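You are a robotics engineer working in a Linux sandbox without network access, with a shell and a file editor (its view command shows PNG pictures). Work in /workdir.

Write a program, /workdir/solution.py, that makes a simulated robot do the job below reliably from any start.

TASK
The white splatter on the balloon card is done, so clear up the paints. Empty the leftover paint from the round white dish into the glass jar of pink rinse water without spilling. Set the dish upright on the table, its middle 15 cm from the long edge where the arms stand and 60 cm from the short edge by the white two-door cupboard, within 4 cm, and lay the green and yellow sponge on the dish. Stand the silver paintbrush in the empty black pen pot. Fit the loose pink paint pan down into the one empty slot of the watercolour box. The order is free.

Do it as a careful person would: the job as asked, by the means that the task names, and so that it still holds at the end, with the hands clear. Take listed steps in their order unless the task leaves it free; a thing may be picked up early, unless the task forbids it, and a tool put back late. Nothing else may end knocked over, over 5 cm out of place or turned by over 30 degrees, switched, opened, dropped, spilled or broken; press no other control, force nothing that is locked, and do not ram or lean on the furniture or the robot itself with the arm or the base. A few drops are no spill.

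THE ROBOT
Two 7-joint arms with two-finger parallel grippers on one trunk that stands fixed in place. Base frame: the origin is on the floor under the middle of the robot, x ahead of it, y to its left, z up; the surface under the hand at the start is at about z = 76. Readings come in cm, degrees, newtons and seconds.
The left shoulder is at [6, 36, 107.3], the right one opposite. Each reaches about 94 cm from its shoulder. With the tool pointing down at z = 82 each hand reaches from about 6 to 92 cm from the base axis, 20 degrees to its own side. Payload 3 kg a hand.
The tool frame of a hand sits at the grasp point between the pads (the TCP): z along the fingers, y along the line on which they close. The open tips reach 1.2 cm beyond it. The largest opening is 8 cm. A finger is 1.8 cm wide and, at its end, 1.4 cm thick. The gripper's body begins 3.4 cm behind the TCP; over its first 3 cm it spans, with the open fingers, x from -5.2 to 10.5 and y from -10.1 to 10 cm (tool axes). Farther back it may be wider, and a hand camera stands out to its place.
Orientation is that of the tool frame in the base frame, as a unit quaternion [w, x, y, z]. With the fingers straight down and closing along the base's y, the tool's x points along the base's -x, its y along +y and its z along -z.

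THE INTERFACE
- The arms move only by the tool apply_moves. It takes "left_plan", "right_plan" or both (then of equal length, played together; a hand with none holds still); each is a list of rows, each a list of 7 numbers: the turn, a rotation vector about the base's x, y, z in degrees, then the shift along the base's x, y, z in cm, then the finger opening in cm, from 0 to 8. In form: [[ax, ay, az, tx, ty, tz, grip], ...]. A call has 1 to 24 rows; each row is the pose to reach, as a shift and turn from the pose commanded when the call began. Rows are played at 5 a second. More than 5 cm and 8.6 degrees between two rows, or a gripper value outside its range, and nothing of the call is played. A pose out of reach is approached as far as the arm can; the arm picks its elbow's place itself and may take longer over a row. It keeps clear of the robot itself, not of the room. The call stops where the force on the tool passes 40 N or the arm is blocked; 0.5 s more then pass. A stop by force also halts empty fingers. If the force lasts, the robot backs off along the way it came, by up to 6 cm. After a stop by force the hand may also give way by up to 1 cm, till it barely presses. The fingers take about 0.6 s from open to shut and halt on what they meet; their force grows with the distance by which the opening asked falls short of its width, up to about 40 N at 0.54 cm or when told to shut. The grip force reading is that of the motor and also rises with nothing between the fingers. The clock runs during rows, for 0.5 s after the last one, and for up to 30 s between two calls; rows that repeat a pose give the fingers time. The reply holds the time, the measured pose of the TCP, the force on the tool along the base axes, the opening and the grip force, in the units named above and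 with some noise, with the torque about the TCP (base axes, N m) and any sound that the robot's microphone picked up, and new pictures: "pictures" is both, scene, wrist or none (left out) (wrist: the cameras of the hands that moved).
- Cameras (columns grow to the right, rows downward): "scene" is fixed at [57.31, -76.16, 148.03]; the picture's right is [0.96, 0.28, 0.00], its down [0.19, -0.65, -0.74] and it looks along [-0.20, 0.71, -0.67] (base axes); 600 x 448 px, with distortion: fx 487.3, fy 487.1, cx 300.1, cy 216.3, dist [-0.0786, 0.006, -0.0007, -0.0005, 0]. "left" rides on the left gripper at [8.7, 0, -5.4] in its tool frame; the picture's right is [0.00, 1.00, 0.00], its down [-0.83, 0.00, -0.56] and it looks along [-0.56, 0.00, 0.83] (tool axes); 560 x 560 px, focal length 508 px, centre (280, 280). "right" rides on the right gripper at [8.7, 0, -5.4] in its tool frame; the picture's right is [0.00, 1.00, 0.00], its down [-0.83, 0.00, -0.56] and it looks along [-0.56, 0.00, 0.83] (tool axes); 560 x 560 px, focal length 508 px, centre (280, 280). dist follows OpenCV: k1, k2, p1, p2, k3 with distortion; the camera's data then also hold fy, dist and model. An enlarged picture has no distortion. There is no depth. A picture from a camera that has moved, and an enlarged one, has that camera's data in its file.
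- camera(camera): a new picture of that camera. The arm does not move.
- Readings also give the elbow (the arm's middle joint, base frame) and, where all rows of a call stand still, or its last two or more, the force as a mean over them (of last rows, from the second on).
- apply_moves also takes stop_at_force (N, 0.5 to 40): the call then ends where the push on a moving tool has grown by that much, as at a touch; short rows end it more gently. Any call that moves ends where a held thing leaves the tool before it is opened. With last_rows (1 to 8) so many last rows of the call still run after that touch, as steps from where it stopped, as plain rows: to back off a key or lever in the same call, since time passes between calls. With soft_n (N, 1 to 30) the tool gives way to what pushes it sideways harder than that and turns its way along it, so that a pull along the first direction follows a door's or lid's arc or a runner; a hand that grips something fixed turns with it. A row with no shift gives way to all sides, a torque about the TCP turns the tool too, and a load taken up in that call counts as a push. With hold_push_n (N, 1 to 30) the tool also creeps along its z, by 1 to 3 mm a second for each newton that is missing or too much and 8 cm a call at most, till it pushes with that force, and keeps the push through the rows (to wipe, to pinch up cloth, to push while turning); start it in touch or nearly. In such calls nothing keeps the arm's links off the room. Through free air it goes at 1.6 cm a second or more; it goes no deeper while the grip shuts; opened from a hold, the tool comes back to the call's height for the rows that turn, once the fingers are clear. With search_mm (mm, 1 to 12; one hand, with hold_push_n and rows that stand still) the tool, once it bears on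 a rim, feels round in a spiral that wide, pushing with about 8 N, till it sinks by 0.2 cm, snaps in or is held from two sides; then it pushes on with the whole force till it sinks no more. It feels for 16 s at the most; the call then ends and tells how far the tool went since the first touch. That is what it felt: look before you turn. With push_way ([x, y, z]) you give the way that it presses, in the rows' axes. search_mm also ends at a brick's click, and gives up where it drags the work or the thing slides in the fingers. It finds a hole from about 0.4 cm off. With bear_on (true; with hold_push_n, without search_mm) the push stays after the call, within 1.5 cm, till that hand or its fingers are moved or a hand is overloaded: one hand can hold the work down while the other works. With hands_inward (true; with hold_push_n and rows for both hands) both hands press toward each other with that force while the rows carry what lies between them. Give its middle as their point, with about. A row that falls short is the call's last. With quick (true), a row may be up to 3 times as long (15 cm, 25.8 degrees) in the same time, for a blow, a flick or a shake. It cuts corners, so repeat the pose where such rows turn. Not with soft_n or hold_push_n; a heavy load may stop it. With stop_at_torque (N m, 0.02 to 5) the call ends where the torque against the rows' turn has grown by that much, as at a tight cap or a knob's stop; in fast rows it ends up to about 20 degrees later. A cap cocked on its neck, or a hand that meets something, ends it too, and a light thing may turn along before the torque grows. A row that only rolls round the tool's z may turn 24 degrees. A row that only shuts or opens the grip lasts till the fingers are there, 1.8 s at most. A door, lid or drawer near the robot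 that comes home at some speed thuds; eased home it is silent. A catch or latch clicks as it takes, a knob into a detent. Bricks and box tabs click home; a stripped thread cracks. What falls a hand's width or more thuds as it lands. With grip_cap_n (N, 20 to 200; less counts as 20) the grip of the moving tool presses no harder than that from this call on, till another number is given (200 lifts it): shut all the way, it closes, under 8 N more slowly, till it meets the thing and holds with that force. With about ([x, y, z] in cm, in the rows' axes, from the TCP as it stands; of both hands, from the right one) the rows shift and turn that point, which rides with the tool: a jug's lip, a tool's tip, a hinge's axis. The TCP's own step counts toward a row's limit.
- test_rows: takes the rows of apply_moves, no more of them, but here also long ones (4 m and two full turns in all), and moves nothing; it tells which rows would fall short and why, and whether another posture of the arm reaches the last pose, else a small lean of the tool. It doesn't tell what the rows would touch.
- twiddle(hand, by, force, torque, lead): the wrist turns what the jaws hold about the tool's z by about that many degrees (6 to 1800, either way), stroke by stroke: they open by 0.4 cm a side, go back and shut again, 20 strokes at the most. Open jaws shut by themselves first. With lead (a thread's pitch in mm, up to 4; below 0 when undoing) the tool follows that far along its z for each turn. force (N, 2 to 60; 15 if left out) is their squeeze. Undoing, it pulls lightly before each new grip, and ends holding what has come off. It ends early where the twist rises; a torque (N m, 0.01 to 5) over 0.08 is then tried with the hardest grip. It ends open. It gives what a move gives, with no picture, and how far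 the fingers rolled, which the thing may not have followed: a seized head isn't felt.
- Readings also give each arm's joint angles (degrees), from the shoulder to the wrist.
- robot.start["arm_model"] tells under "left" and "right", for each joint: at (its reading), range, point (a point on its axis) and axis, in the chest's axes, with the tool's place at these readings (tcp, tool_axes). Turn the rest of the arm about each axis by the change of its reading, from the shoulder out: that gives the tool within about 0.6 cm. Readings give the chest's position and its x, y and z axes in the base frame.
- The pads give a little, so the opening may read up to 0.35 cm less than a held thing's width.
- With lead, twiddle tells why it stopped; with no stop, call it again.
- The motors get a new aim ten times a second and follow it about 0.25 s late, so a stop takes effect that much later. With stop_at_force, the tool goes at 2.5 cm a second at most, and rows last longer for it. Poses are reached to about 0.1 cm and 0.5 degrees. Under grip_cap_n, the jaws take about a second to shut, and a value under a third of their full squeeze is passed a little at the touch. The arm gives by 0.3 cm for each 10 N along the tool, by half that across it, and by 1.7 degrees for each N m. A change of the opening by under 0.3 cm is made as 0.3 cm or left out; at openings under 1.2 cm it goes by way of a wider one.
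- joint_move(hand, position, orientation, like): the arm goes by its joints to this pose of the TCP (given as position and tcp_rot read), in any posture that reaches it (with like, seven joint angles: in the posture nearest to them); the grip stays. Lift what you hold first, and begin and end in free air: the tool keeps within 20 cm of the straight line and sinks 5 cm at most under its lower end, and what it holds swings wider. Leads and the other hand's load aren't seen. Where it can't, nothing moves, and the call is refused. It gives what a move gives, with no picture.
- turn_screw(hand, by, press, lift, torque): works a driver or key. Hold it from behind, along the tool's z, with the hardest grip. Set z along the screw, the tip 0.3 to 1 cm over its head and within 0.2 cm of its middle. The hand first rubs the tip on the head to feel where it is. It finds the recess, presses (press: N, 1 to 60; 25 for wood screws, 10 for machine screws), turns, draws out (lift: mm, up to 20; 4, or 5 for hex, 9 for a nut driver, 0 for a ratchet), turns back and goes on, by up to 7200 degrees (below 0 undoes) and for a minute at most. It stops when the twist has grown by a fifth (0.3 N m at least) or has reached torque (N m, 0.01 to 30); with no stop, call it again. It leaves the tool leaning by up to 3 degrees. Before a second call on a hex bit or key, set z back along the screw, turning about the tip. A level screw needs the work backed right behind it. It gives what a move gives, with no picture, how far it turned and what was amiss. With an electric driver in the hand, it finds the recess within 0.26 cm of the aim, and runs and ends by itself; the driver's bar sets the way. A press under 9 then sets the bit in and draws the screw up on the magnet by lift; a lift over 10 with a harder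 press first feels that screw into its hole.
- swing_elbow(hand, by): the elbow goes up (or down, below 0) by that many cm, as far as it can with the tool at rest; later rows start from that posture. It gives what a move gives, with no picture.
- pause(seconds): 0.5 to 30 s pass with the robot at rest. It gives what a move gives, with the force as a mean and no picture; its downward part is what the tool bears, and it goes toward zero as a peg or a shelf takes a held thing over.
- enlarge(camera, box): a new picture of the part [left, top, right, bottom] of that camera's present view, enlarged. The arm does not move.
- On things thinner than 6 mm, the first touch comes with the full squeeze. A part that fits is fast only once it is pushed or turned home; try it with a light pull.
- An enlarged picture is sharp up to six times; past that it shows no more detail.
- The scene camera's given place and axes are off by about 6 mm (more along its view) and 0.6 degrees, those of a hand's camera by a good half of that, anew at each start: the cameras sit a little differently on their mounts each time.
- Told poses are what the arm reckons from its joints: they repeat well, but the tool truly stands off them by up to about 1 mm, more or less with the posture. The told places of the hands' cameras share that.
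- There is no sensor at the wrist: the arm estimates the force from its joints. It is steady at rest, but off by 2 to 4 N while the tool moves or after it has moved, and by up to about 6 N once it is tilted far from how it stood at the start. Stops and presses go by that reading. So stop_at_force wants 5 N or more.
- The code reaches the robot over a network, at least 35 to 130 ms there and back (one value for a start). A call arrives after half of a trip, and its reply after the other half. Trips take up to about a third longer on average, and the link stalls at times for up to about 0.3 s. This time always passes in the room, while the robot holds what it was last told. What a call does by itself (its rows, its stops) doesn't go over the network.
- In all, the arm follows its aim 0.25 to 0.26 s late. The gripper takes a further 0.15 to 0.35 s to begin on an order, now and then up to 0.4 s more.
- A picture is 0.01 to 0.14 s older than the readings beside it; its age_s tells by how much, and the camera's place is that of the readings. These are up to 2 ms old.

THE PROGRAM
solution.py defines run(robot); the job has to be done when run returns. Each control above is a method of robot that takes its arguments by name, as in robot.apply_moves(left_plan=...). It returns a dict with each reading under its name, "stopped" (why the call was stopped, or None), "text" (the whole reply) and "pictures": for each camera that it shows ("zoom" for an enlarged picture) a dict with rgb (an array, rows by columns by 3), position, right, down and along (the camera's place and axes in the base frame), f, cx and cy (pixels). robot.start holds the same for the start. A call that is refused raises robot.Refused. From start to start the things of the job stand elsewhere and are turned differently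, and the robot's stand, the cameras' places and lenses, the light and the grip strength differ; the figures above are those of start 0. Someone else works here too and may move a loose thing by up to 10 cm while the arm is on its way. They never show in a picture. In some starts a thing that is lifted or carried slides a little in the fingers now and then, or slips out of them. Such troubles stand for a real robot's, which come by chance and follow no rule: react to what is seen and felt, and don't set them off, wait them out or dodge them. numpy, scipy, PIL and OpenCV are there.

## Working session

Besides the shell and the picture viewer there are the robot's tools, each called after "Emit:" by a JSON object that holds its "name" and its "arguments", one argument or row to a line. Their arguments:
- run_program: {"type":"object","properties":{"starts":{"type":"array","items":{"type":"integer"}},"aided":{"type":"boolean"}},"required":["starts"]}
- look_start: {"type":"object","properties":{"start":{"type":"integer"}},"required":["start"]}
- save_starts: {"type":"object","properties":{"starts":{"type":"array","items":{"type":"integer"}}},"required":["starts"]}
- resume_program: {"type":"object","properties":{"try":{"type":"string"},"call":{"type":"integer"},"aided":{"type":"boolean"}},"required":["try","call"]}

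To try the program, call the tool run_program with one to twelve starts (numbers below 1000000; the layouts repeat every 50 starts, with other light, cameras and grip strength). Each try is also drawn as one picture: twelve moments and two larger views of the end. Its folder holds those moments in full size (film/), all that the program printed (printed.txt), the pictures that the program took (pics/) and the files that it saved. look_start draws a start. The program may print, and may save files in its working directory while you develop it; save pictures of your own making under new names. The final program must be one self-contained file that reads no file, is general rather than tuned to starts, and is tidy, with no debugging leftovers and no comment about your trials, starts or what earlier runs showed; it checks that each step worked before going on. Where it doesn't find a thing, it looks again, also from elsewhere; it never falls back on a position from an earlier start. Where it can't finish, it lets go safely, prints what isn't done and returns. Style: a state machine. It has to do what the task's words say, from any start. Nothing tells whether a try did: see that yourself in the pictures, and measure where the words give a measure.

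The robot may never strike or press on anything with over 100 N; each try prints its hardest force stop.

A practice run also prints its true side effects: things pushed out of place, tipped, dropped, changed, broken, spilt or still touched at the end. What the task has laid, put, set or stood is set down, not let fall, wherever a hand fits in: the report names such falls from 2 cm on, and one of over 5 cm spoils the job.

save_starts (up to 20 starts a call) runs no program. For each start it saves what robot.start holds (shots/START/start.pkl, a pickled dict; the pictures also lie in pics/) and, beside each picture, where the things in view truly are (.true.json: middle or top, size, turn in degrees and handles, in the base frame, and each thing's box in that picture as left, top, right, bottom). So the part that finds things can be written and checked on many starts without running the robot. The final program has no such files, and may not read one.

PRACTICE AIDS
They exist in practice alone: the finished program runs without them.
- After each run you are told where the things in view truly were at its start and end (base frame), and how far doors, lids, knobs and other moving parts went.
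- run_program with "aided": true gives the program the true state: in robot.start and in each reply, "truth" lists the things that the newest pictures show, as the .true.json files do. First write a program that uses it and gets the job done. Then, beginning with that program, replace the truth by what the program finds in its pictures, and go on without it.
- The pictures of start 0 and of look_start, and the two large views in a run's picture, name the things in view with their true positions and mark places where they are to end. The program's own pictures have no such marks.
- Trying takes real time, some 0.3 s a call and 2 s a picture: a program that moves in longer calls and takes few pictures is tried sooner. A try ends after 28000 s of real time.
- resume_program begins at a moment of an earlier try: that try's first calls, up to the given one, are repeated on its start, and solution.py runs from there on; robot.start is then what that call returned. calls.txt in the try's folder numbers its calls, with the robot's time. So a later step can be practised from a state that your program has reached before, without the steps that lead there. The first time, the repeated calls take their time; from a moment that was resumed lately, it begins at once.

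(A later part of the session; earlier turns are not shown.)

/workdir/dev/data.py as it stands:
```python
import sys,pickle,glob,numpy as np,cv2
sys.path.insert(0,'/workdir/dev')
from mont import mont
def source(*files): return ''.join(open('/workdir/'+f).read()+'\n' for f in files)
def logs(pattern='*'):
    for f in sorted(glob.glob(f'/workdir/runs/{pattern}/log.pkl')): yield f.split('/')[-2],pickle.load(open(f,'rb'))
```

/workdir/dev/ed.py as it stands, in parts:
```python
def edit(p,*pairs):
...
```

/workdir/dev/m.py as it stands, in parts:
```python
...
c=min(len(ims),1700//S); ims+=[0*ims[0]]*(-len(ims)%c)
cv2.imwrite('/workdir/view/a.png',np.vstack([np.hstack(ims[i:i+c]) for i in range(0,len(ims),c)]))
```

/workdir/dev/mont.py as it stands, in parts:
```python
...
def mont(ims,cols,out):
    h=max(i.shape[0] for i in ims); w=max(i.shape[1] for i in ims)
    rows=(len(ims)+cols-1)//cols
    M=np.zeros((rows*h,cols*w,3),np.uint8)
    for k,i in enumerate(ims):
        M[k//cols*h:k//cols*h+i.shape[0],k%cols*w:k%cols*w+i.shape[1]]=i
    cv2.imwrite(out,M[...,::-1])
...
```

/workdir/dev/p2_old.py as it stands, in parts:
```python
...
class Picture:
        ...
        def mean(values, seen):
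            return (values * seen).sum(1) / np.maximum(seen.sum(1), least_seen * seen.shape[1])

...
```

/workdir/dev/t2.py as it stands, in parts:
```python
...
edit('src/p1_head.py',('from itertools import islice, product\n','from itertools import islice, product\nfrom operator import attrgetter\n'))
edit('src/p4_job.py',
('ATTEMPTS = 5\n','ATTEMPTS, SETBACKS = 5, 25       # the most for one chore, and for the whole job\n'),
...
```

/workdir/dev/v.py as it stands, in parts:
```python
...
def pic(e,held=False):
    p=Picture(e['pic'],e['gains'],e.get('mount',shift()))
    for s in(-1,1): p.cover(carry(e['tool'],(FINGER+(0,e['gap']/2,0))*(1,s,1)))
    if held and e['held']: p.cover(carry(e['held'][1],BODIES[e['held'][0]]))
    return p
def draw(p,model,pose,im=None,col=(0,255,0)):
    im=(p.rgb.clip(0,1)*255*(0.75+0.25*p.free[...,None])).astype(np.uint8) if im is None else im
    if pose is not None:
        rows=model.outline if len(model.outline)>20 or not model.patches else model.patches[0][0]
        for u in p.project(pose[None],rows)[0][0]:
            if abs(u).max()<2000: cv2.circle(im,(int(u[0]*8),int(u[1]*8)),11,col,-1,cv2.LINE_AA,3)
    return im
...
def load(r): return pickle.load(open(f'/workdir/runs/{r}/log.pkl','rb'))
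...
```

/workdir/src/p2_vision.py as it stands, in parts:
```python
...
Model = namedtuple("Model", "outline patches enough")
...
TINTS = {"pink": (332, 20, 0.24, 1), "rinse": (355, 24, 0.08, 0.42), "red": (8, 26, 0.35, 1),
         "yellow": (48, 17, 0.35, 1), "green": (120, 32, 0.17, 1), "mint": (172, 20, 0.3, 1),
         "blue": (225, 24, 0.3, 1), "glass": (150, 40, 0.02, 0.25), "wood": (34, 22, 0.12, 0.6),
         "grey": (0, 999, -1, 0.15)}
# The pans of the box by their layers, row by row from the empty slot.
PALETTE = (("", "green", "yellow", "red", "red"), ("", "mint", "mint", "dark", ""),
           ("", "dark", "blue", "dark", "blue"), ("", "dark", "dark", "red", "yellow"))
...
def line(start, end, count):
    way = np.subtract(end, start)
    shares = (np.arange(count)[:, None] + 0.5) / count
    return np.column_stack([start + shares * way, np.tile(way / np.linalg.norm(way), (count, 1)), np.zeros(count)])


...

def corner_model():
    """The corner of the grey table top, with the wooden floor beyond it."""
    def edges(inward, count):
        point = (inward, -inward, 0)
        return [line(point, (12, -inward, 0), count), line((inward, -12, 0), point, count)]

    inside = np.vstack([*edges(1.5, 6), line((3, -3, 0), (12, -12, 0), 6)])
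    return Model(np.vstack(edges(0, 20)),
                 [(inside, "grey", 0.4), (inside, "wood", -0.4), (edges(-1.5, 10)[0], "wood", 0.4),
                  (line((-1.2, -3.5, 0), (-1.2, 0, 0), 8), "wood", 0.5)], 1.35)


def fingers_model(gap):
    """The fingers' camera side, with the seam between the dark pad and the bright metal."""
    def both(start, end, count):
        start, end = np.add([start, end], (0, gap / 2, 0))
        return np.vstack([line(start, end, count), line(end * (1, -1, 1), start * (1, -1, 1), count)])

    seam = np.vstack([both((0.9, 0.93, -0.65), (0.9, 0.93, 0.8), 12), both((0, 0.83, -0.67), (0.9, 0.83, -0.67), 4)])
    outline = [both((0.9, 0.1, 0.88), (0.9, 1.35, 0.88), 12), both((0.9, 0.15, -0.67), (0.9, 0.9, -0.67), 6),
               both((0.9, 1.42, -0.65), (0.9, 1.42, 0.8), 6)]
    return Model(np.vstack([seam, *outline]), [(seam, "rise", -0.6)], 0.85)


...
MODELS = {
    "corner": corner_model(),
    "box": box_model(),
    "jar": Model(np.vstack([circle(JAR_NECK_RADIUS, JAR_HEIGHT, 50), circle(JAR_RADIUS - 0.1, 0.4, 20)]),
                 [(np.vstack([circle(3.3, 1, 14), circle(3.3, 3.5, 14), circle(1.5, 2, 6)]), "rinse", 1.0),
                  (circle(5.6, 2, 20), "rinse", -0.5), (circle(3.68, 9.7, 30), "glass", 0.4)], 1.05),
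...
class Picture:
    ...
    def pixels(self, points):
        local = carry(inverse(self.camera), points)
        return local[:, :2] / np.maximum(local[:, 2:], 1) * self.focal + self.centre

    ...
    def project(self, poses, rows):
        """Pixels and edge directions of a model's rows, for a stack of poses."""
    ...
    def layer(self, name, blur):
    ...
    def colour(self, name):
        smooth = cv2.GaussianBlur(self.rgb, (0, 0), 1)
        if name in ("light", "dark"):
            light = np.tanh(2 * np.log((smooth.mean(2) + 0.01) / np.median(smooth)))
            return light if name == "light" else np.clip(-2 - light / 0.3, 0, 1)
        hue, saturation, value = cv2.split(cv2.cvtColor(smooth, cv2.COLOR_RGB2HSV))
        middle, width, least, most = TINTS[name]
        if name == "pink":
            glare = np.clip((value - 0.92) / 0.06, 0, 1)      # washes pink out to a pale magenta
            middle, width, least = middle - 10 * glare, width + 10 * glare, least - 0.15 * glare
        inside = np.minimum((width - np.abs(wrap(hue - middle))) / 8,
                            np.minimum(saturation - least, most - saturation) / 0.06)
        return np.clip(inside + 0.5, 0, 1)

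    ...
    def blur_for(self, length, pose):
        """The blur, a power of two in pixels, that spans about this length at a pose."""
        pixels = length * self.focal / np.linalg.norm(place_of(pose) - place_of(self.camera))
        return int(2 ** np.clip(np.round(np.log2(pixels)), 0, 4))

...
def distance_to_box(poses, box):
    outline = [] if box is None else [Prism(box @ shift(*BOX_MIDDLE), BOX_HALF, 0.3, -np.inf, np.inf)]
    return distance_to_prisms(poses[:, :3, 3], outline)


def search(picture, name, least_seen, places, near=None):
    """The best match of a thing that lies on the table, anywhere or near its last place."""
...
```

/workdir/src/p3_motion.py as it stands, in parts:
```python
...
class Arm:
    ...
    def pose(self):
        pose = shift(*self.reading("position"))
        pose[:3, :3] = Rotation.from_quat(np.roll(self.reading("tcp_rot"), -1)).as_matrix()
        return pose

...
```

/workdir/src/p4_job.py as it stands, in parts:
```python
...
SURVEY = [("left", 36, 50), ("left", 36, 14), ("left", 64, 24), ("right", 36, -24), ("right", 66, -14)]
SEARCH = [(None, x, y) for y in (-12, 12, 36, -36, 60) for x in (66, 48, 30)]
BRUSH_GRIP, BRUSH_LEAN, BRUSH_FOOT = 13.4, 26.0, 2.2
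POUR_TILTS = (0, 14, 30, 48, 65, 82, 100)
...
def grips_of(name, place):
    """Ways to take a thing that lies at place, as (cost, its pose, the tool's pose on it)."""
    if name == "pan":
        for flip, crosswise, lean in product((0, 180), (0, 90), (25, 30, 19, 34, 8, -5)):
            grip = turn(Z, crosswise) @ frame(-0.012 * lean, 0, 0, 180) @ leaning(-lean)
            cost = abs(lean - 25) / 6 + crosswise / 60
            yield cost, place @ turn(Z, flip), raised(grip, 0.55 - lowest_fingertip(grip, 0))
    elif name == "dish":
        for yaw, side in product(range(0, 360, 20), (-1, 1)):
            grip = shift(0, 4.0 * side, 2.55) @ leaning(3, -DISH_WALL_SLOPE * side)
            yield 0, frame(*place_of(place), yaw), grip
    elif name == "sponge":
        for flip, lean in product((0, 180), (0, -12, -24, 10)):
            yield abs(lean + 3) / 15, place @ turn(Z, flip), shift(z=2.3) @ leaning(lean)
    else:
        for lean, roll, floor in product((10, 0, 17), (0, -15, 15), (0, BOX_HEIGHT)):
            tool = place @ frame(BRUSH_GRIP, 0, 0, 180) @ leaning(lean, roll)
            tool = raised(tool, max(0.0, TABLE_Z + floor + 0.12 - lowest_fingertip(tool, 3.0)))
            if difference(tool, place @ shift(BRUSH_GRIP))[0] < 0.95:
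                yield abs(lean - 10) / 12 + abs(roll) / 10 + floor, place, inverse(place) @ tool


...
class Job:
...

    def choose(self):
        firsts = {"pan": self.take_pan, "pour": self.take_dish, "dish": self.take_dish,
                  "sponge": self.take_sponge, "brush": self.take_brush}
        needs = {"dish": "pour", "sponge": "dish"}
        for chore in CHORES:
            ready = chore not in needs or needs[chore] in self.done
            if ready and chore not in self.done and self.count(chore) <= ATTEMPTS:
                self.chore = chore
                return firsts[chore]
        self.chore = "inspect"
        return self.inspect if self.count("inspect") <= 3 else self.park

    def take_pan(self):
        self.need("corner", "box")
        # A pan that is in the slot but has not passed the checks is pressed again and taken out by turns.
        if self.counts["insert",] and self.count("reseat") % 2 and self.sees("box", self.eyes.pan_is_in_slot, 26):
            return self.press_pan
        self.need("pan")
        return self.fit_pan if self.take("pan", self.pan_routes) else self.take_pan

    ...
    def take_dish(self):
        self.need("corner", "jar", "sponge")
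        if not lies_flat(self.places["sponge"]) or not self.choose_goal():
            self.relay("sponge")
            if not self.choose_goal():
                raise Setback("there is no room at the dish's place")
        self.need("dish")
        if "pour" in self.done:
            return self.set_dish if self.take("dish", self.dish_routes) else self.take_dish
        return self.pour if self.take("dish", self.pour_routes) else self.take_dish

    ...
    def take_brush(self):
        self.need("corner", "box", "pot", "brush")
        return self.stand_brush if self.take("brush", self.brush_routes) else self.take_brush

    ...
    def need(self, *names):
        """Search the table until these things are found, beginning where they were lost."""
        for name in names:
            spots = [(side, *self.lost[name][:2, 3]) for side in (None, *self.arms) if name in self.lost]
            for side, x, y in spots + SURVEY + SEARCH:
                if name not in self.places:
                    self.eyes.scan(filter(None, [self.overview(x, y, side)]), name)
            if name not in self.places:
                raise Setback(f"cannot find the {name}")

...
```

```bash
cd /workdir/dev; export OMP_NUM_THREADS=1 OPENBLAS_NUM_THREADS=1; cat > cornertest.py <<'E'
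from v import *
import multiprocessing as mp
D=pickle.load(open('/tmp/corners.pkl','rb'))
if len(sys.argv)>1: exec(open(sys.argv[1]).read())
def one(n):
    e=D[n]; p=pic(e); s,q=search(p,'corner',.9,{})
    c=e['corner']; px=p.pixels(np.array([c,c+(10,0,0),c+(0,-10,0)]))
    vis=bool(((px>5)&(px<555)).all())
    return s,q,(np.linalg.norm(q[:2,3]-c[:2]) if q is not None else 99),vis
if __name__=='__main__':
    with mp.Pool(2) as P: R=P.map(one,range(len(D)),8)
    pickle.dump(R,open('/tmp/cornerres.pkl','wb'))
    a=sorted((r[0],n,D[n]['tag'],r[2]) for n,r in enumerate(R) if r[2]<1.6); b=sorted(((r[0],n,D[n]['tag'],r[3]) for n,r in enumerate(R) if r[2]>=1.6),reverse=True)
    print('right',len(a),'med %.2f'%np.median([x[0] for x in a]),'err max %.2f'%max(x[3] for x in a),' '.join('%.2f(%d %s %.1f)'%x for x in a[:14]))
    print('wrong',len(b),' '.join('%.2f(%d %s %s)'%x for x in b[:14]))
    print('visible but missed',[(x[1],x[2],round(x[0],2)) for x in b if x[3]])
E
time python3 cornertest.py
```

```text
right 130 med 1.97 err max 1.38 1.57(499 31s27#1 0.5) 1.58(519 31s27#22 0.4) 1.77(403 30s125#1 0.4) 1.79(135 22s27#1 0.3) 1.79(150 23s27#1 0.3) 1.80(313 26s106#1 0.3) 1.81(155 23s50#1 0.2) 1.83(314 26s106#2 0.3) 1.84(344 29s150#2 0.5) 1.85(70 21s14#1 0.6) 1.85(422 30s128#2 0.2) 1.85(210 24s61#1 0.3) 1.85(543 31s27#122 0.4) 1.86(469 31s158#1 0.3)
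wrong 414 1.66(291 25s78#2 False) 1.65(443 31s120#6 False) 1.61(447 31s154#3 False) 1.61(141 22s28#2 False) 1.61(268 25s72#5 False) 1.61(389 30s122#6 False) 1.61(113 22s22#5 False) 1.58(423 30s128#3 False) 1.57(520 31s27#23 False) 1.57(500 31s27#2 False) 1.57(540 31s27#43 False) 1.56(151 23s27#2 False) 1.56(136 22s27#2 False) 1.55(429 30s129#3 False)
visible but missed [(518, '31s27#21', 1.51), (537, '31s27#40', 1.43), (539, '31s27#42', 1.42), (538, '31s27#41', 1.39), (517, '31s27#20', 1.32)]
real	1m40.227s
user	3m6.151s
sys	0m11.226s
```

```bash
cd /workdir/dev; export OMP_NUM_THREADS=1 OPENBLAS_NUM_THREADS=1; cat > cornershow.py <<'E'
from v import *
D=pickle.load(open('/tmp/corners.pkl','rb')); R=pickle.load(open('/tmp/cornerres.pkl','rb'))
ims=[]
for n in map(int,sys.argv[1:]):
    p=pic(D[n]); im=draw(p,MODELS['corner'],R[n][1]); cv2.putText(im,f"{n} {D[n]['tag']} {R[n][0]:.2f}",(3,22),0,.7,(255,255,0),2); ims.append(cv2.resize(im,(330,330),interpolation=cv2.INTER_AREA))
mont(ims,5,'/workdir/view/a.png')
E
python3 cornershow.py 403 135 313 314 344 70 422 210 291 443 447 141 268 389 113 423 518 537 539 517
```

```text
(no output)
```

View /workdir/view/a.png

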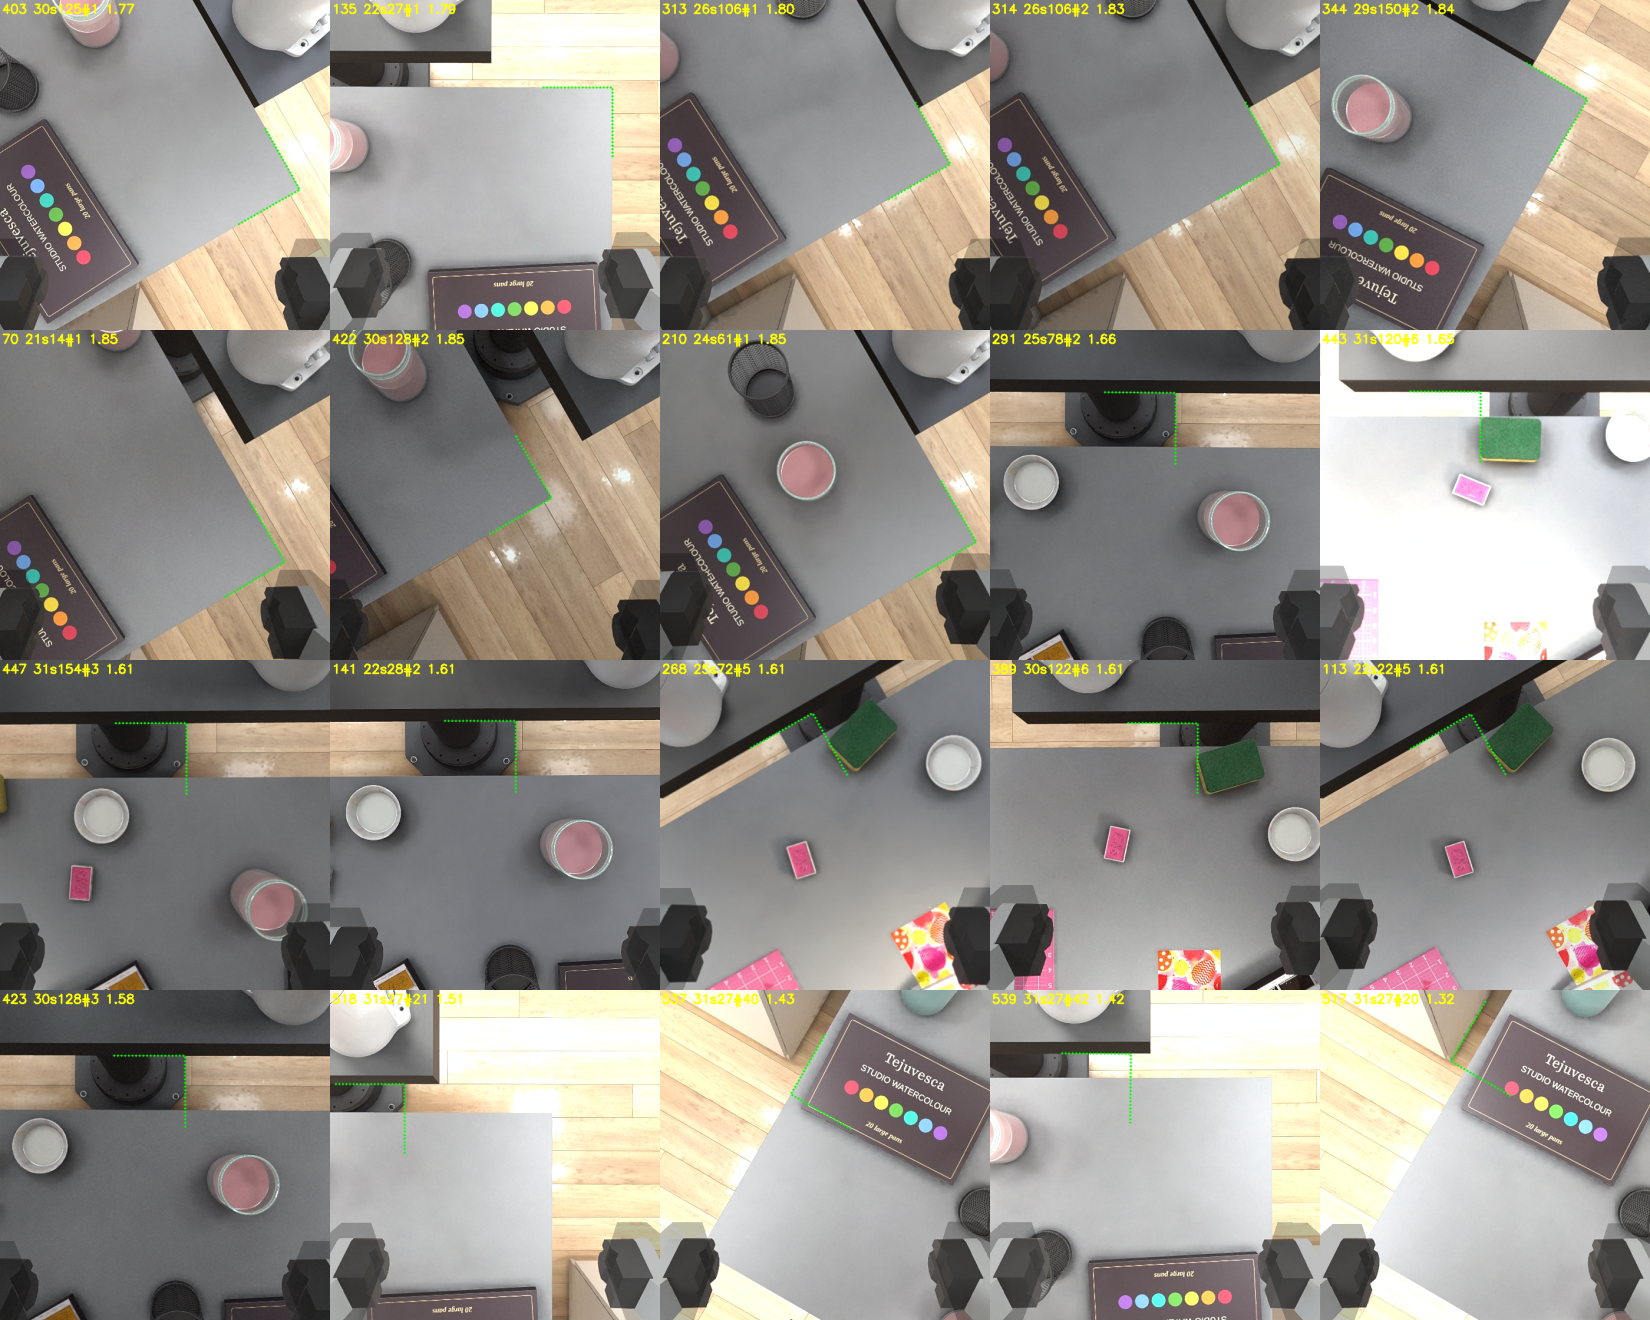

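```bash
cd /workdir/dev; export OMP_NUM_THREADS=1 OPENBLAS_NUM_THREADS=1; cat > /tmp/e.py <<'E'
from ed import edit
edit('/workdir/src/p2_vision.py',
(('''def corner_model():''','''def fingers_model(gap):'''),'''def corner_model():
    """The corner of the grey table top, where both edges end, with the wooden floor round it."""
    def edges(inward, length, count):
        point = (inward, -inward, 0)
        return np.vstack([line(point, (length, -inward, 0), count), line((inward, -length, 0), point, count)])

    inside = np.vstack([edges(1.5, 12, 6), line((3, -3, 0), (12, -12, 0), 6)])
    floor = np.vstack([edges(-1.2, 3.5, 6), edges(-2.5, 0, 3), line((3.5, 1.5, 0), (12, 1.5, 0), 6)])
    beyond = np.vstack([line((0, 1, 0), (0, 7, 0), 8), line((-4, 0, 0), (-1, 0, 0), 4)])
    return Model(edges(0, 12, 20), [(inside, "grey", 0.3), (inside, "wood", -0.3), (floor, "wood", 0.6),
                                    (floor, "dark", -0.6), (beyond, "edges", -0.5)], 1.0)


'''),
('''        if name == "pink":
            glare = np.clip((value - 0.92) / 0.06, 0, 1)      # washes pink out to a pale magenta
            middle, width, least = middle - 10 * glare, width + 10 * glare, least - 0.15 * glare
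''','''        if name in WASHED_OUT:
            glare = np.clip((value - 0.92) / 0.06, 0, 1)
            middle, width, least = (plain + change * glare for plain, change in zip(TINTS[name], WASHED_OUT[name]))
'''),
('''         "grey": (0, 999, -1, 0.15)}
''','''         "grey": (0, 999, -1, 0.15)}
WASHED_OUT = {"pink": (-10, 10, -0.15), "wood": (10, 10, -0.09)}    # how glare changes the first three
'''))
E
cat ed.py; python3 /tmp/e.py 2>&1 || PYTHONPATH=. python3 /tmp/e.py; grep -n "def corner_model" -A16 ../src/p2_vision.py
```

```text
def edit(p,*pairs):
    p='/workdir/'+p; s=open(p).read()
    for a,b in pairs:
        if isinstance(a,tuple):
            i=s.index(a[0]); k=s.index(a[1],i) if a[1] else len(s); s=s[:i]+b+s[k:]
        else:
            assert s.count(a)==1,(s.count(a),a); s=s.replace(a,b)
    open(p,'w').write(s)
Traceback (most recent call last):
  File "/tmp/e.py", line 1, in <module>
    from ed import edit
ModuleNotFoundError: No module named 'ed'
74:def corner_model():
75-    """The corner of the grey table top, with the wooden floor beyond it."""
76-    def edges(inward, count):
77-        point = (inward, -inward, 0)
78-        return [line(point, (12, -inward, 0), count), line((inward, -12, 0), point, count)]
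79-
80-    inside = np.vstack([*edges(1.5, 6), line((3, -3, 0), (12, -12, 0), 6)])
81-    return Model(np.vstack(edges(0, 20)),
82-                 [(inside, "grey", 0.4), (inside, "wood", -0.4), (edges(-1.5, 10)[0], "wood", 0.4),
83-                  (line((-1.2, -3.5, 0), (-1.2, 0, 0), 8), "wood", 0.5)], 1.35)
84-
85-
86-def fingers_model(gap):
87-    """The fingers' camera side, with the seam between the dark pad and the bright metal."""
88-    def both(start, end, count):
89-        start, end = np.add([start, end], (0, gap / 2, 0))
90-        return np.vstack([line(start, end, count), line(end * (1, -1, 1), start * (1, -1, 1), count)])Traceback (most recent call last):
  File "/tmp/e.py", line 2, in <module>
    edit('/workdir/src/p2_vision.py',
    ~~~~^^^^^^^^^^^^^^^^^^^^^^^^^^^^^
    (('''def corner_model():''','''def fingers_model(gap):'''),'''def corner_model():
    ^^^^^^^^^^^^^^^^^^^^^^^^^^^^^^^^^^^^^^^^^^^^^^^^^^^^^^^^^^^^^^^^^^^^^^^^^^^^^^^^^
    ...<22 lines>...
    WASHED_OUT = {"pink": (-10, 10, -0.15), "wood": (10, 10, -0.09)}    # how glare changes the first three
    ^^^^^^^^^^^^^^^^^^^^^^^^^^^^^^^^^^^^^^^^^^^^^^^^^^^^^^^^^^^^^^^^^^^^^^^^^^^^^^^^^^^^^^^^^^^^^^^^^^^^^^^
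    '''))
    ^^^^^
  File "/workdir/dev/ed.py", line 2, in edit
    p='/workdir/'+p; s=open(p).read()
                       ~~~~^^^
FileNotFoundError: [Errno 2] No such file or directory: '/workdir//workdir/src/p2_vision.py'
```

```bash
cd /workdir/dev; export OMP_NUM_THREADS=1 OPENBLAS_NUM_THREADS=1; cat > /tmp/e.py <<'E'
from ed import edit
edit('src/p2_vision.py',
(('''def corner_model():''','''def fingers_model(gap):'''),'''def corner_model():
    """The corner of the grey table top, where both edges end, with the wooden floor round it."""
    def edges(inward, count, length=12):
        point = (inward, -inward, 0)
        return np.vstack([line(point, (12, -inward, 0), count), line((inward, -length, 0), point, count)])

    inside = np.vstack([edges(1.5, 6), line((3, -3, 0), (12, -12, 0), 6)])
    floor = edges(-1.3, 10, 3.5)
    beyond = np.vstack([line((0, 1, 0), (0, 7, 0), 8), line((-4, 0, 0), (-1, 0, 0), 4)])
    return Model(edges(0, 20), [(inside, "grey", 0.3), (inside, "wood", -0.3), (floor, "wood", 0.6),
                                (floor, "dark", -0.6), (beyond, "edges", -0.5)], 1.0)


'''),
('''        if name == "pink":
            glare = np.clip((value - 0.92) / 0.06, 0, 1)      # washes pink out to a pale magenta
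            middle, width, least = middle - 10 * glare, width + 10 * glare, least - 0.15 * glare
''','''        if name in WASHED_OUT:
            glare = np.clip((value - 0.92) / 0.06, 0, 1)
            middle, width, least = (plain + change * glare for plain, change in zip(TINTS[name], WASHED_OUT[name]))
'''),
('''         "grey": (0, 999, -1, 0.15)}
''','''         "grey": (0, 999, -1, 0.15)}
WASHED_OUT = {"pink": (-10, 10, -0.15), "wood": (10, 10, -0.09)}    # what glare does to the first three
'''))
E
PYTHONPATH=. python3 /tmp/e.py; time python3 cornertest.py
```

```text
right 132 med 1.58 err max 0.59 1.08(512 31s27#15 0.2) 1.34(539 31s27#42 0.3) 1.35(499 31s27#1 0.5) 1.38(519 31s27#22 0.4) 1.44(135 22s27#1 0.2) 1.44(150 23s27#1 0.2) 1.46(422 30s128#2 0.2) 1.46(421 30s128#1 0.2) 1.49(45 20s8#0 0.5) 1.49(543 31s27#122 0.4) 1.50(469 31s158#1 0.3) 1.50(210 24s61#1 0.3) 1.51(470 31s158#2 0.2) 1.51(493 31s162#1 0.4)
wrong 412 1.32(516 31s27#19 False) 1.30(536 31s27#39 False) 1.27(144 22s28#6 False) 1.24(79 21s15#6 False) 1.23(537 31s27#40 True) 1.23(517 31s27#20 True) 1.20(266 25s72#2 False) 1.20(500 31s27#2 False) 1.20(513 31s27#16 False) 1.19(417 30s127#3 False) 1.19(48 20s8#3 False) 1.19(540 31s27#43 False) 1.19(81 21s16#2 False) 1.19(534 31s27#37 False)
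visible but missed [(537, '31s27#40', 1.23), (517, '31s27#20', 1.23), (538, '31s27#41', 1.19), (518, '31s27#21', 1.03)]
real	2m5.435s
user	3m53.863s
sys	0m14.023s
```

```bash
cd /workdir/dev; export OMP_NUM_THREADS=1 OPENBLAS_NUM_THREADS=1; python3 cornershow.py 512 539 499 422 45 516 536 144 79 537 266 500 513 417 48 81 534 538 518 517
```

```text
(no output)
```

View /workdir/view/a.png

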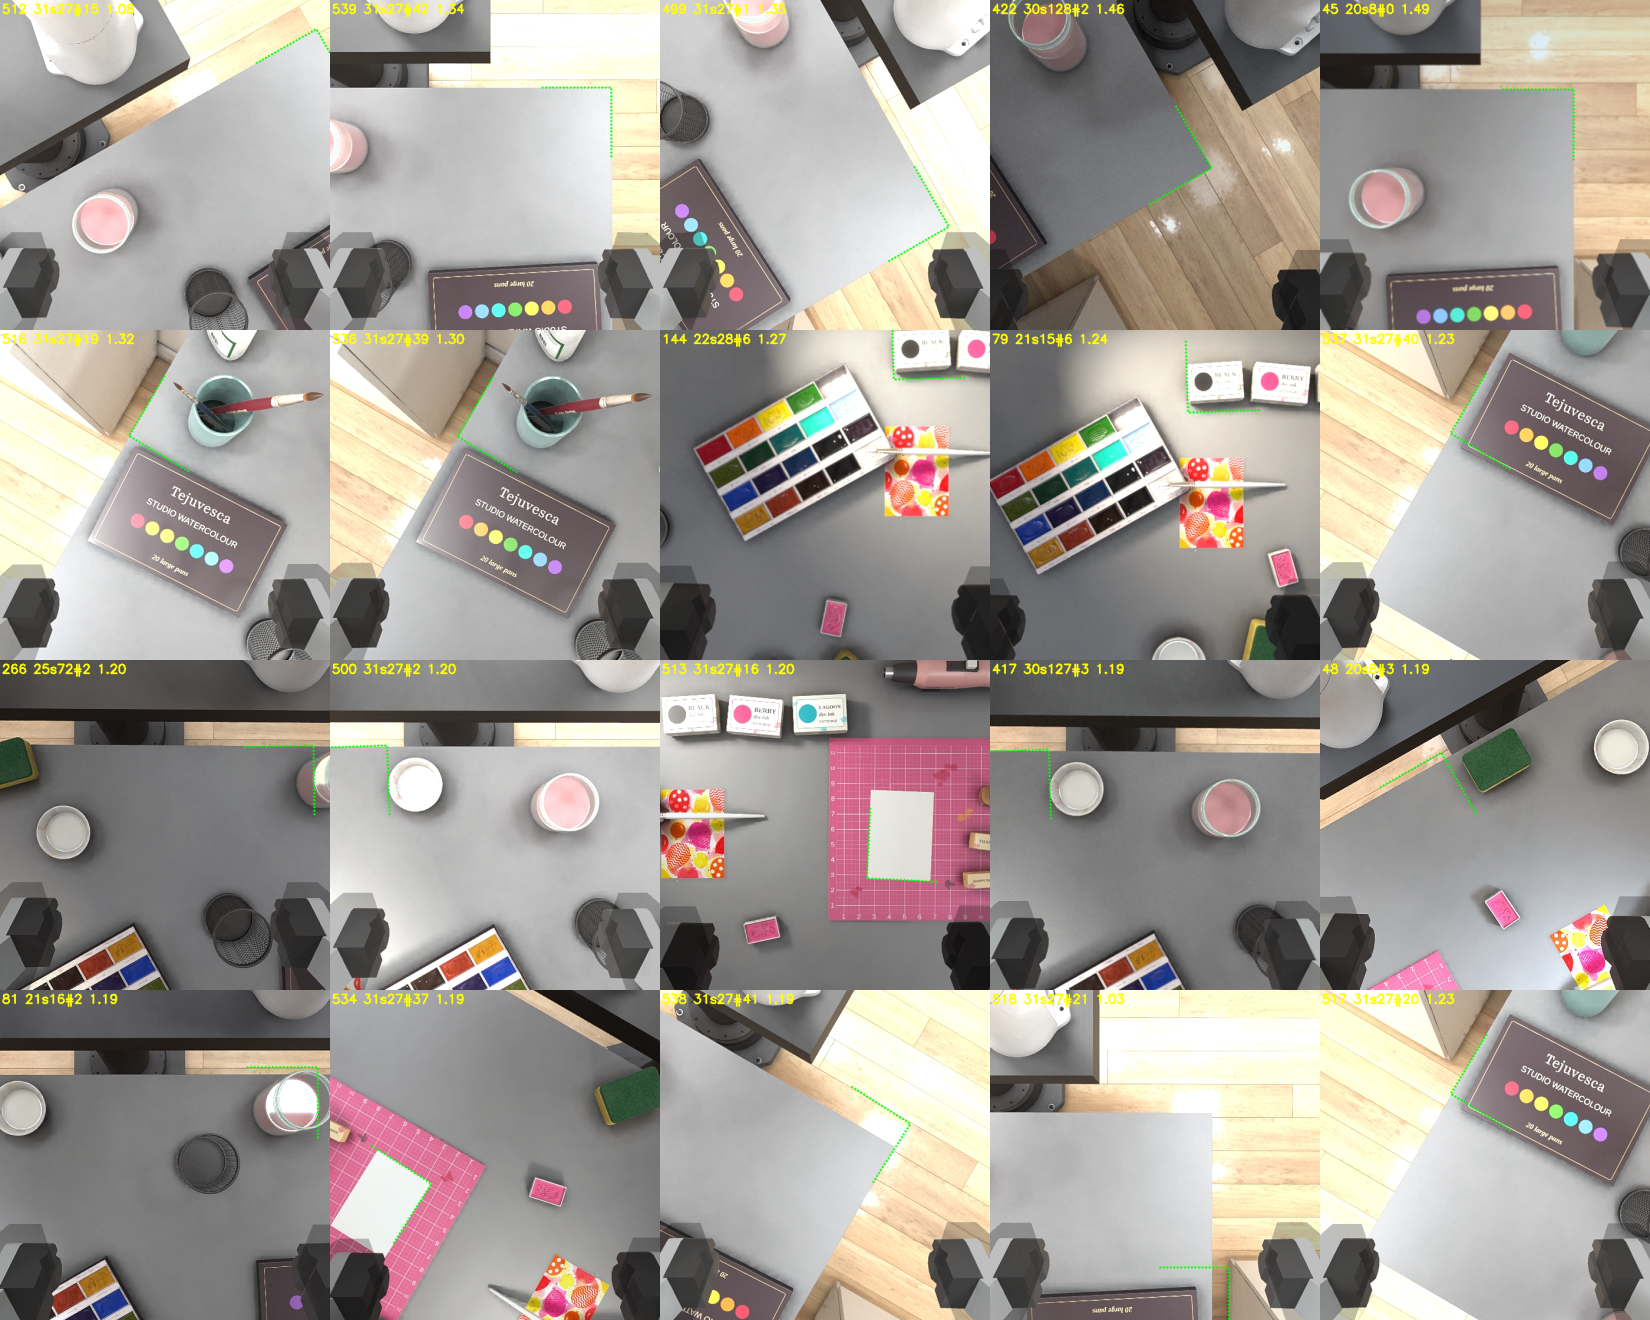

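```bash
cd /workdir/dev; export OMP_NUM_THREADS=1 OPENBLAS_NUM_THREADS=1; cat > /tmp/f.py <<'E'
from v import *
D=pickle.load(open('/tmp/corners.pkl','rb')); R=pickle.load(open('/tmp/cornerres.pkl','rb'))
C=np.unique(np.array([d['corner'][:2] for d in D]).round(1),axis=0); print(len(C),C.min(0),C.max(0),C.mean(0),C.std(0))
def edges(inward, count, length=12):
    point = (inward, -inward, 0)
    return [line(point, (12, -inward, 0), count), line((inward, -length, 0), point, count)]
G={'oS':edges(0,20)[0],'oL':edges(0,20)[1],'in':np.vstack([*edges(1.5,6),line((3,-3,0),(12,-12,0),6)]),'fS':edges(-1.3,10,3.5)[0],'fL':edges(-1.3,10,3.5)[1],'bL':line((0,1,0),(0,7,0),8),'bS':line((-4,0,0),(-1,0,0),4)}
F=[('oS','edges'),('oL','edges'),('oS','rise'),('oL','rise'),('bL','edges'),('bS','edges')]+[(g,l) for g in('in','fS','fL') for l in('wood','grey','light','dark')]
def feats(p,pose):
    out=[]
    for g,l in F:
        m=Model(G[g][:0],[(G[g],l,1.0)],0)
        pixels,ways=p.project(pose[None],G[g]); b=p.blur_for(.07,pose)
        v=cv2.remap(p.layer(l,b),pixels,None,cv2.INTER_LINEAR); seen=cv2.remap(p.free,pixels,None,cv2.INTER_LINEAR)
        if l=='edges': ways=np.dstack([ways[...,0]**2-ways[...,1]**2,2*ways[...,0]*ways[...,1]])
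        if v.ndim==3: v=(v*ways).sum(2)
        out.append(float((v*seen).sum()/max(seen.sum(),.9*len(G[g]))))
    return out
P=[];N=[];PO=[]
for d,r in zip(D,R):
    if r[2]<1.6 and r[3]:
        P.append(feats(pic(d),r[1]))
        if len(P)%4==0:
            e=dict(d); e['pic']=dict(d['pic']); rgb=d['pic']['rgb'].astype(float); e['pic']['rgb']=(rgb*200/np.median(rgb)).clip(0,255).astype(np.uint8); PO.append(feats(pic(e),r[1]))
    elif r[2]>=1.6 and r[0]>1.0: N.append(feats(pic(d),r[1]))
P,N,PO=map(np.array,(P,N,PO)); print(len(P),len(N),len(PO))
for k,f in enumerate(F): print('%-16s'%str(f),'true',np.percentile(P[:,k],(0,5,50,95)),'over',np.percentile(PO[:,k],(0,50,100)),'false',np.percentile(N[:,k],(5,50,95,100)))
E
PYTHONPATH=. python3 /tmp/f.py
```

```text
Traceback (most recent call last):
  File "/tmp/f.py", line 1, in <module>
    from v import *
  File "/workdir/dev/v.py", line 3, in <module>
    from data import *
  File "/workdir/dev/data.py", line 1, in <module>
    import sys,pickle,glob,numpy as np,cv2
ModuleNotFoundError: No module named 'cv2'
```

```bash
cd /workdir/dev; export OMP_NUM_THREADS=1 OPENBLAS_NUM_THREADS=1; mv /tmp/f.py cornerfeat.py; python3 cornerfeat.py
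```

```text
8 [18. 55.] [28. 70.] [22.38 63.75] [3.9  4.84]
131 95 32
('oS', 'edges')  true [0.34 0.44 0.55 0.73] over [0.01 0.06 0.41] false [-0.04  0.17  0.82  0.91]
('oL', 'edges')  true [0.47 0.6  0.76 0.81] over [0.04 0.3  0.62] false [0.45 0.72 0.89 0.91]
('oS', 'rise')   true [-0.51 -0.42 -0.18  0.53] over [-0.5  -0.14  0.38] false [-0.89 -0.01  0.29  0.66]
('oL', 'rise')   true [-0.02  0.05  0.39  0.59] over [-0.    0.27  0.5 ] false [-0.8   0.53  0.76  0.82]
('bL', 'edges')  true [-0.01  0.    0.03  0.11] over [-0.    0.    0.08] false [-0.27  0.    0.13  0.17]
('bS', 'edges')  true [-0.39 -0.3  -0.12 -0.01] over [-0.24 -0.04 -0.  ] false [-0.28 -0.14  0.    0.31]
('in', 'wood')   true [0. 0. 0. 0.] over [0. 0. 0.] false [0.   0.   0.12 0.31]
('in', 'grey')   true [1. 1. 1. 1.] over [1. 1. 1.] false [0.86 1.   1.   1.  ]
('in', 'light')  true [0.13 0.24 0.35 0.5 ] over [0.22 0.33 0.45] false [-0.29  0.03  0.45  0.76]
('in', 'dark')   true [0. 0. 0. 0.] over [0. 0. 0.] false [0.   0.   0.11 0.2 ]
('fS', 'wood')   true [0.78 0.93 1.   1.  ] over [0.25 0.77 1.  ] false [0.04 0.11 0.96 1.  ]
('fS', 'grey')   true [0.   0.   0.   0.13] over [0.07 0.9  1.  ] false [0.   0.8  0.97 1.  ]
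('fS', 'light')  true [0.32 0.42 0.56 0.66] over [0.31 0.36 0.44] false [-0.45  0.1   0.46  0.75]
('fS', 'dark')   true [0. 0. 0. 0.] over [0. 0. 0.] false [0.   0.   0.13 0.65]
('fL', 'wood')   true [0.57 0.91 1.   1.  ] over [0.   0.05 1.  ] false [0.21 1.   1.   1.  ]
('fL', 'grey')   true [0.   0.   0.   0.36] over [0.17 1.   1.  ] false [0. 0. 1. 1.]
('fL', 'light')  true [0.25 0.41 0.69 0.78] over [0.27 0.4  0.46] false [-0.06  0.61  0.81  0.88]
('fL', 'dark')   true [0. 0. 0. 0.] over [0. 0. 0.] false [0.   0.   0.   0.02]
```

```bash
cd /workdir/dev; export OMP_NUM_THREADS=1 OPENBLAS_NUM_THREADS=1; cat > e.py <<'E'
from ed import edit
edit('src/p2_vision.py',
(('''def corner_model():''','''def fingers_model(gap):'''),'''def corner_model():
    """The corner of the grey table top, where both edges end, with the wooden floor round it."""
    def edges(inward, count):
        point = (inward, -inward, 0)
        return np.vstack([line(point, (12, -inward, 0), count), line((inward, -12, 0), point, count)])

    inside = np.vstack([edges(1.5, 6), line((3, -3, 0), (12, -12, 0), 6)])
    floor = np.vstack([line((-1.3, 1.3, 0), (12, 1.3, 0), 12), line((-1.3, -3.5, 0), (-1.3, 0, 0), 8)])
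    beyond = np.vstack([line((0, 1, 0), (0, 7, 0), 8), line((-4, 0, 0), (-1, 0, 0), 4)])
    return Model(edges(0, 20), [(inside, "grey", 0.3), (floor, "wood", 0.8), (floor, "dark", -0.6),
                                (beyond, "edges", -0.5)], 1.12)


'''),
('''        if name == "pan":
            poses = poses[(distance_to_box(poses, box) <= 0) == (level > 0)]
''','''        if name == "corner":        # it is near the robot, on its left
            poses = poses[(poses[:, 0, 3] < 44) & (poses[:, 1, 3] > 30)]
        elif name == "pan":
            poses = poses[(distance_to_box(poses, box) <= 0) == (level > 0)]
'''))
edit('src/p4_job.py',
('''SEARCH = [(None, x, y) for y in (-12, 12, 36, -36, 60) for x in (66, 48, 30)]
''','''SEARCH = SURVEY + [(None, x, y) for y in (-12, 12, 36, -36, 60) for x in (66, 48, 30)]
CORNER_SEARCH = [(side, x, y) for x, y in ((36, 50), (26, 62), (26, 42), (36, 74)) for side in ("left", "right")]
'''),
('''            for side, x, y in spots + SURVEY + SEARCH:
''','''            for side, x, y in spots + (CORNER_SEARCH if name == "corner" else SEARCH):
'''),
('''    def choose(self):
''','''    def choose(self):
        if "corner" not in self.places:
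            return self.survey
'''),
('self.need("corner", "box")\n','self.need("box")\n'),
('self.need("corner", "jar", "sponge")','self.need("jar", "sponge")'),
('self.need("corner", "box", "pot", "brush")','self.need("box", "pot", "brush")'))
E
python3 e.py; time python3 cornertest.py
```

```text
right 131 med 1.78 err max 0.59 1.54(539 31s27#42 0.3) 1.55(499 31s27#1 0.5) 1.58(519 31s27#22 0.4) 1.64(135 22s27#1 0.2) 1.64(150 23s27#1 0.2) 1.65(422 30s128#2 0.3) 1.66(421 30s128#1 0.2) 1.69(45 20s8#0 0.5) 1.69(543 31s27#122 0.4) 1.69(210 24s61#1 0.3) 1.70(469 31s158#1 0.3) 1.71(470 31s158#2 0.2) 1.71(487 31s161#1 0.1) 1.71(308 26s105#2 0.3)
wrong 413 1.44(538 31s27#41 True) 1.34(518 31s27#21 True) 1.31(266 25s72#2 False) 1.25(512 31s27#15 False) 1.24(517 31s27#20 True) 1.23(81 21s16#2 False) 1.21(111 22s22#2 False) 1.20(435 31s116#3 False) 1.20(441 31s120#3 False) 1.19(256 25s70#2 False) 1.19(196 23s58#2 False) 1.19(236 24s66#2 False) 1.18(417 30s127#3 False) 1.18(101 22s20#2 False)
visible but missed [(538, '31s27#41', 1.44), (518, '31s27#21', 1.34), (517, '31s27#20', 1.24), (537, '31s27#40', 1.1)]
real	1m0.971s
user	1m49.511s
sys	0m9.615s
```

```bash
cd /workdir/dev; export OMP_NUM_THREADS=1 OPENBLAS_NUM_THREADS=1; python3 cornershow.py 538 518 266 512 517 81 111 537; python3 - <<'E'
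import pickle,numpy as np
R=pickle.load(open('/tmp/cornerres.pkl','rb'))
for n in (538,518,266,512,517,537): print(n,R[n][0],R[n][2])
E
```

```text
538 1.4432487487792969 4.81480762302311
518 1.3372204303741455 5.500660118643161
266 1.3094258308410645 25.18398108608166
512 1.2471457719802856 5.125199596900974
517 1.239327311515808 12.017481104655404
537 1.096101999282837 7.963739149943514
```

View /workdir/view/a.png

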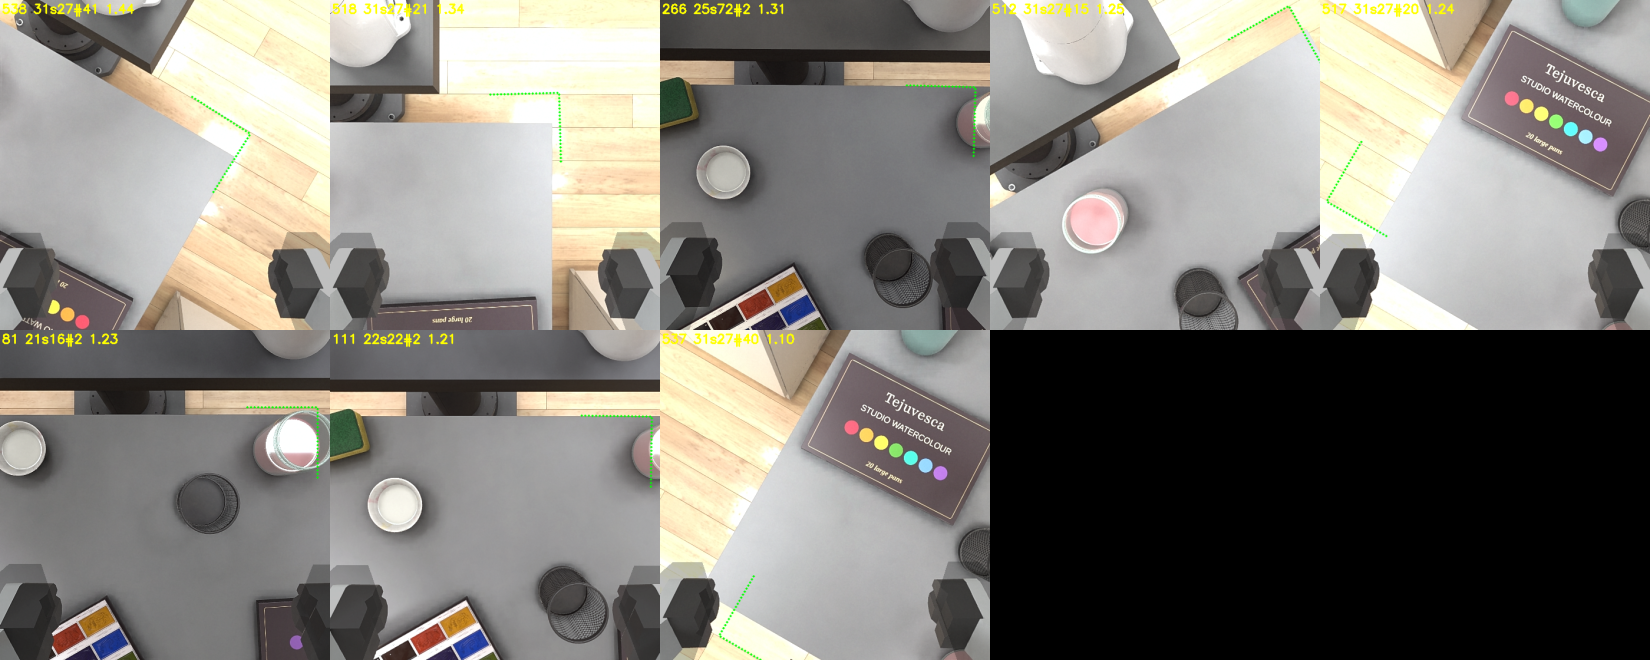

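```bash
cd /workdir/dev; export OMP_NUM_THREADS=1 OPENBLAS_NUM_THREADS=1; cat > e.py <<'E'
from ed import edit
edit('src/p2_vision.py',
('''[(inside, "grey", 0.3), (floor, "wood", 0.8), (floor, "dark", -0.6),
                                (beyond, "edges", -0.5)], 1.12)''','''[(inside, "grey", 0.3), (inside, "wood", -0.8), (floor, "wood", 0.7),
                                (floor, "dark", -0.6), (beyond, "edges", -0.5)], 1.14)'''))
E
python3 e.py; time python3 cornertest.py
```

```text
right 134 med 1.68 err max 1.14 1.03(532 31s27#35 1.0) 1.10(512 31s27#15 1.1) 1.23(538 31s27#41 0.3) 1.44(539 31s27#42 0.3) 1.45(499 31s27#1 0.5) 1.48(519 31s27#22 0.4) 1.54(135 22s27#1 0.2) 1.54(150 23s27#1 0.2) 1.56(422 30s128#2 0.3) 1.57(421 30s128#1 0.2) 1.59(45 20s8#0 0.5) 1.59(543 31s27#122 0.4) 1.60(469 31s158#1 0.3) 1.60(210 24s61#1 0.3)
wrong 410 1.24(266 25s72#2 False) 1.17(81 21s16#2 False) 1.16(111 22s22#2 False) 1.15(101 22s20#2 False) 1.15(441 31s120#3 False) 1.15(435 31s116#3 False) 1.14(256 25s70#2 False) 1.13(417 30s127#3 False) 1.13(226 24s64#2 False) 1.13(236 24s66#2 False) 1.13(471 31s158#3 False) 1.12(71 21s14#2 False) 1.12(231 24s65#2 False) 1.12(509 31s27#12 False)
visible but missed [(537, '31s27#40', 1.07), (518, '31s27#21', 1.05), (517, '31s27#20', 0.87)]
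real	1m6.879s
user	2m0.836s
sys	0m9.908s
```

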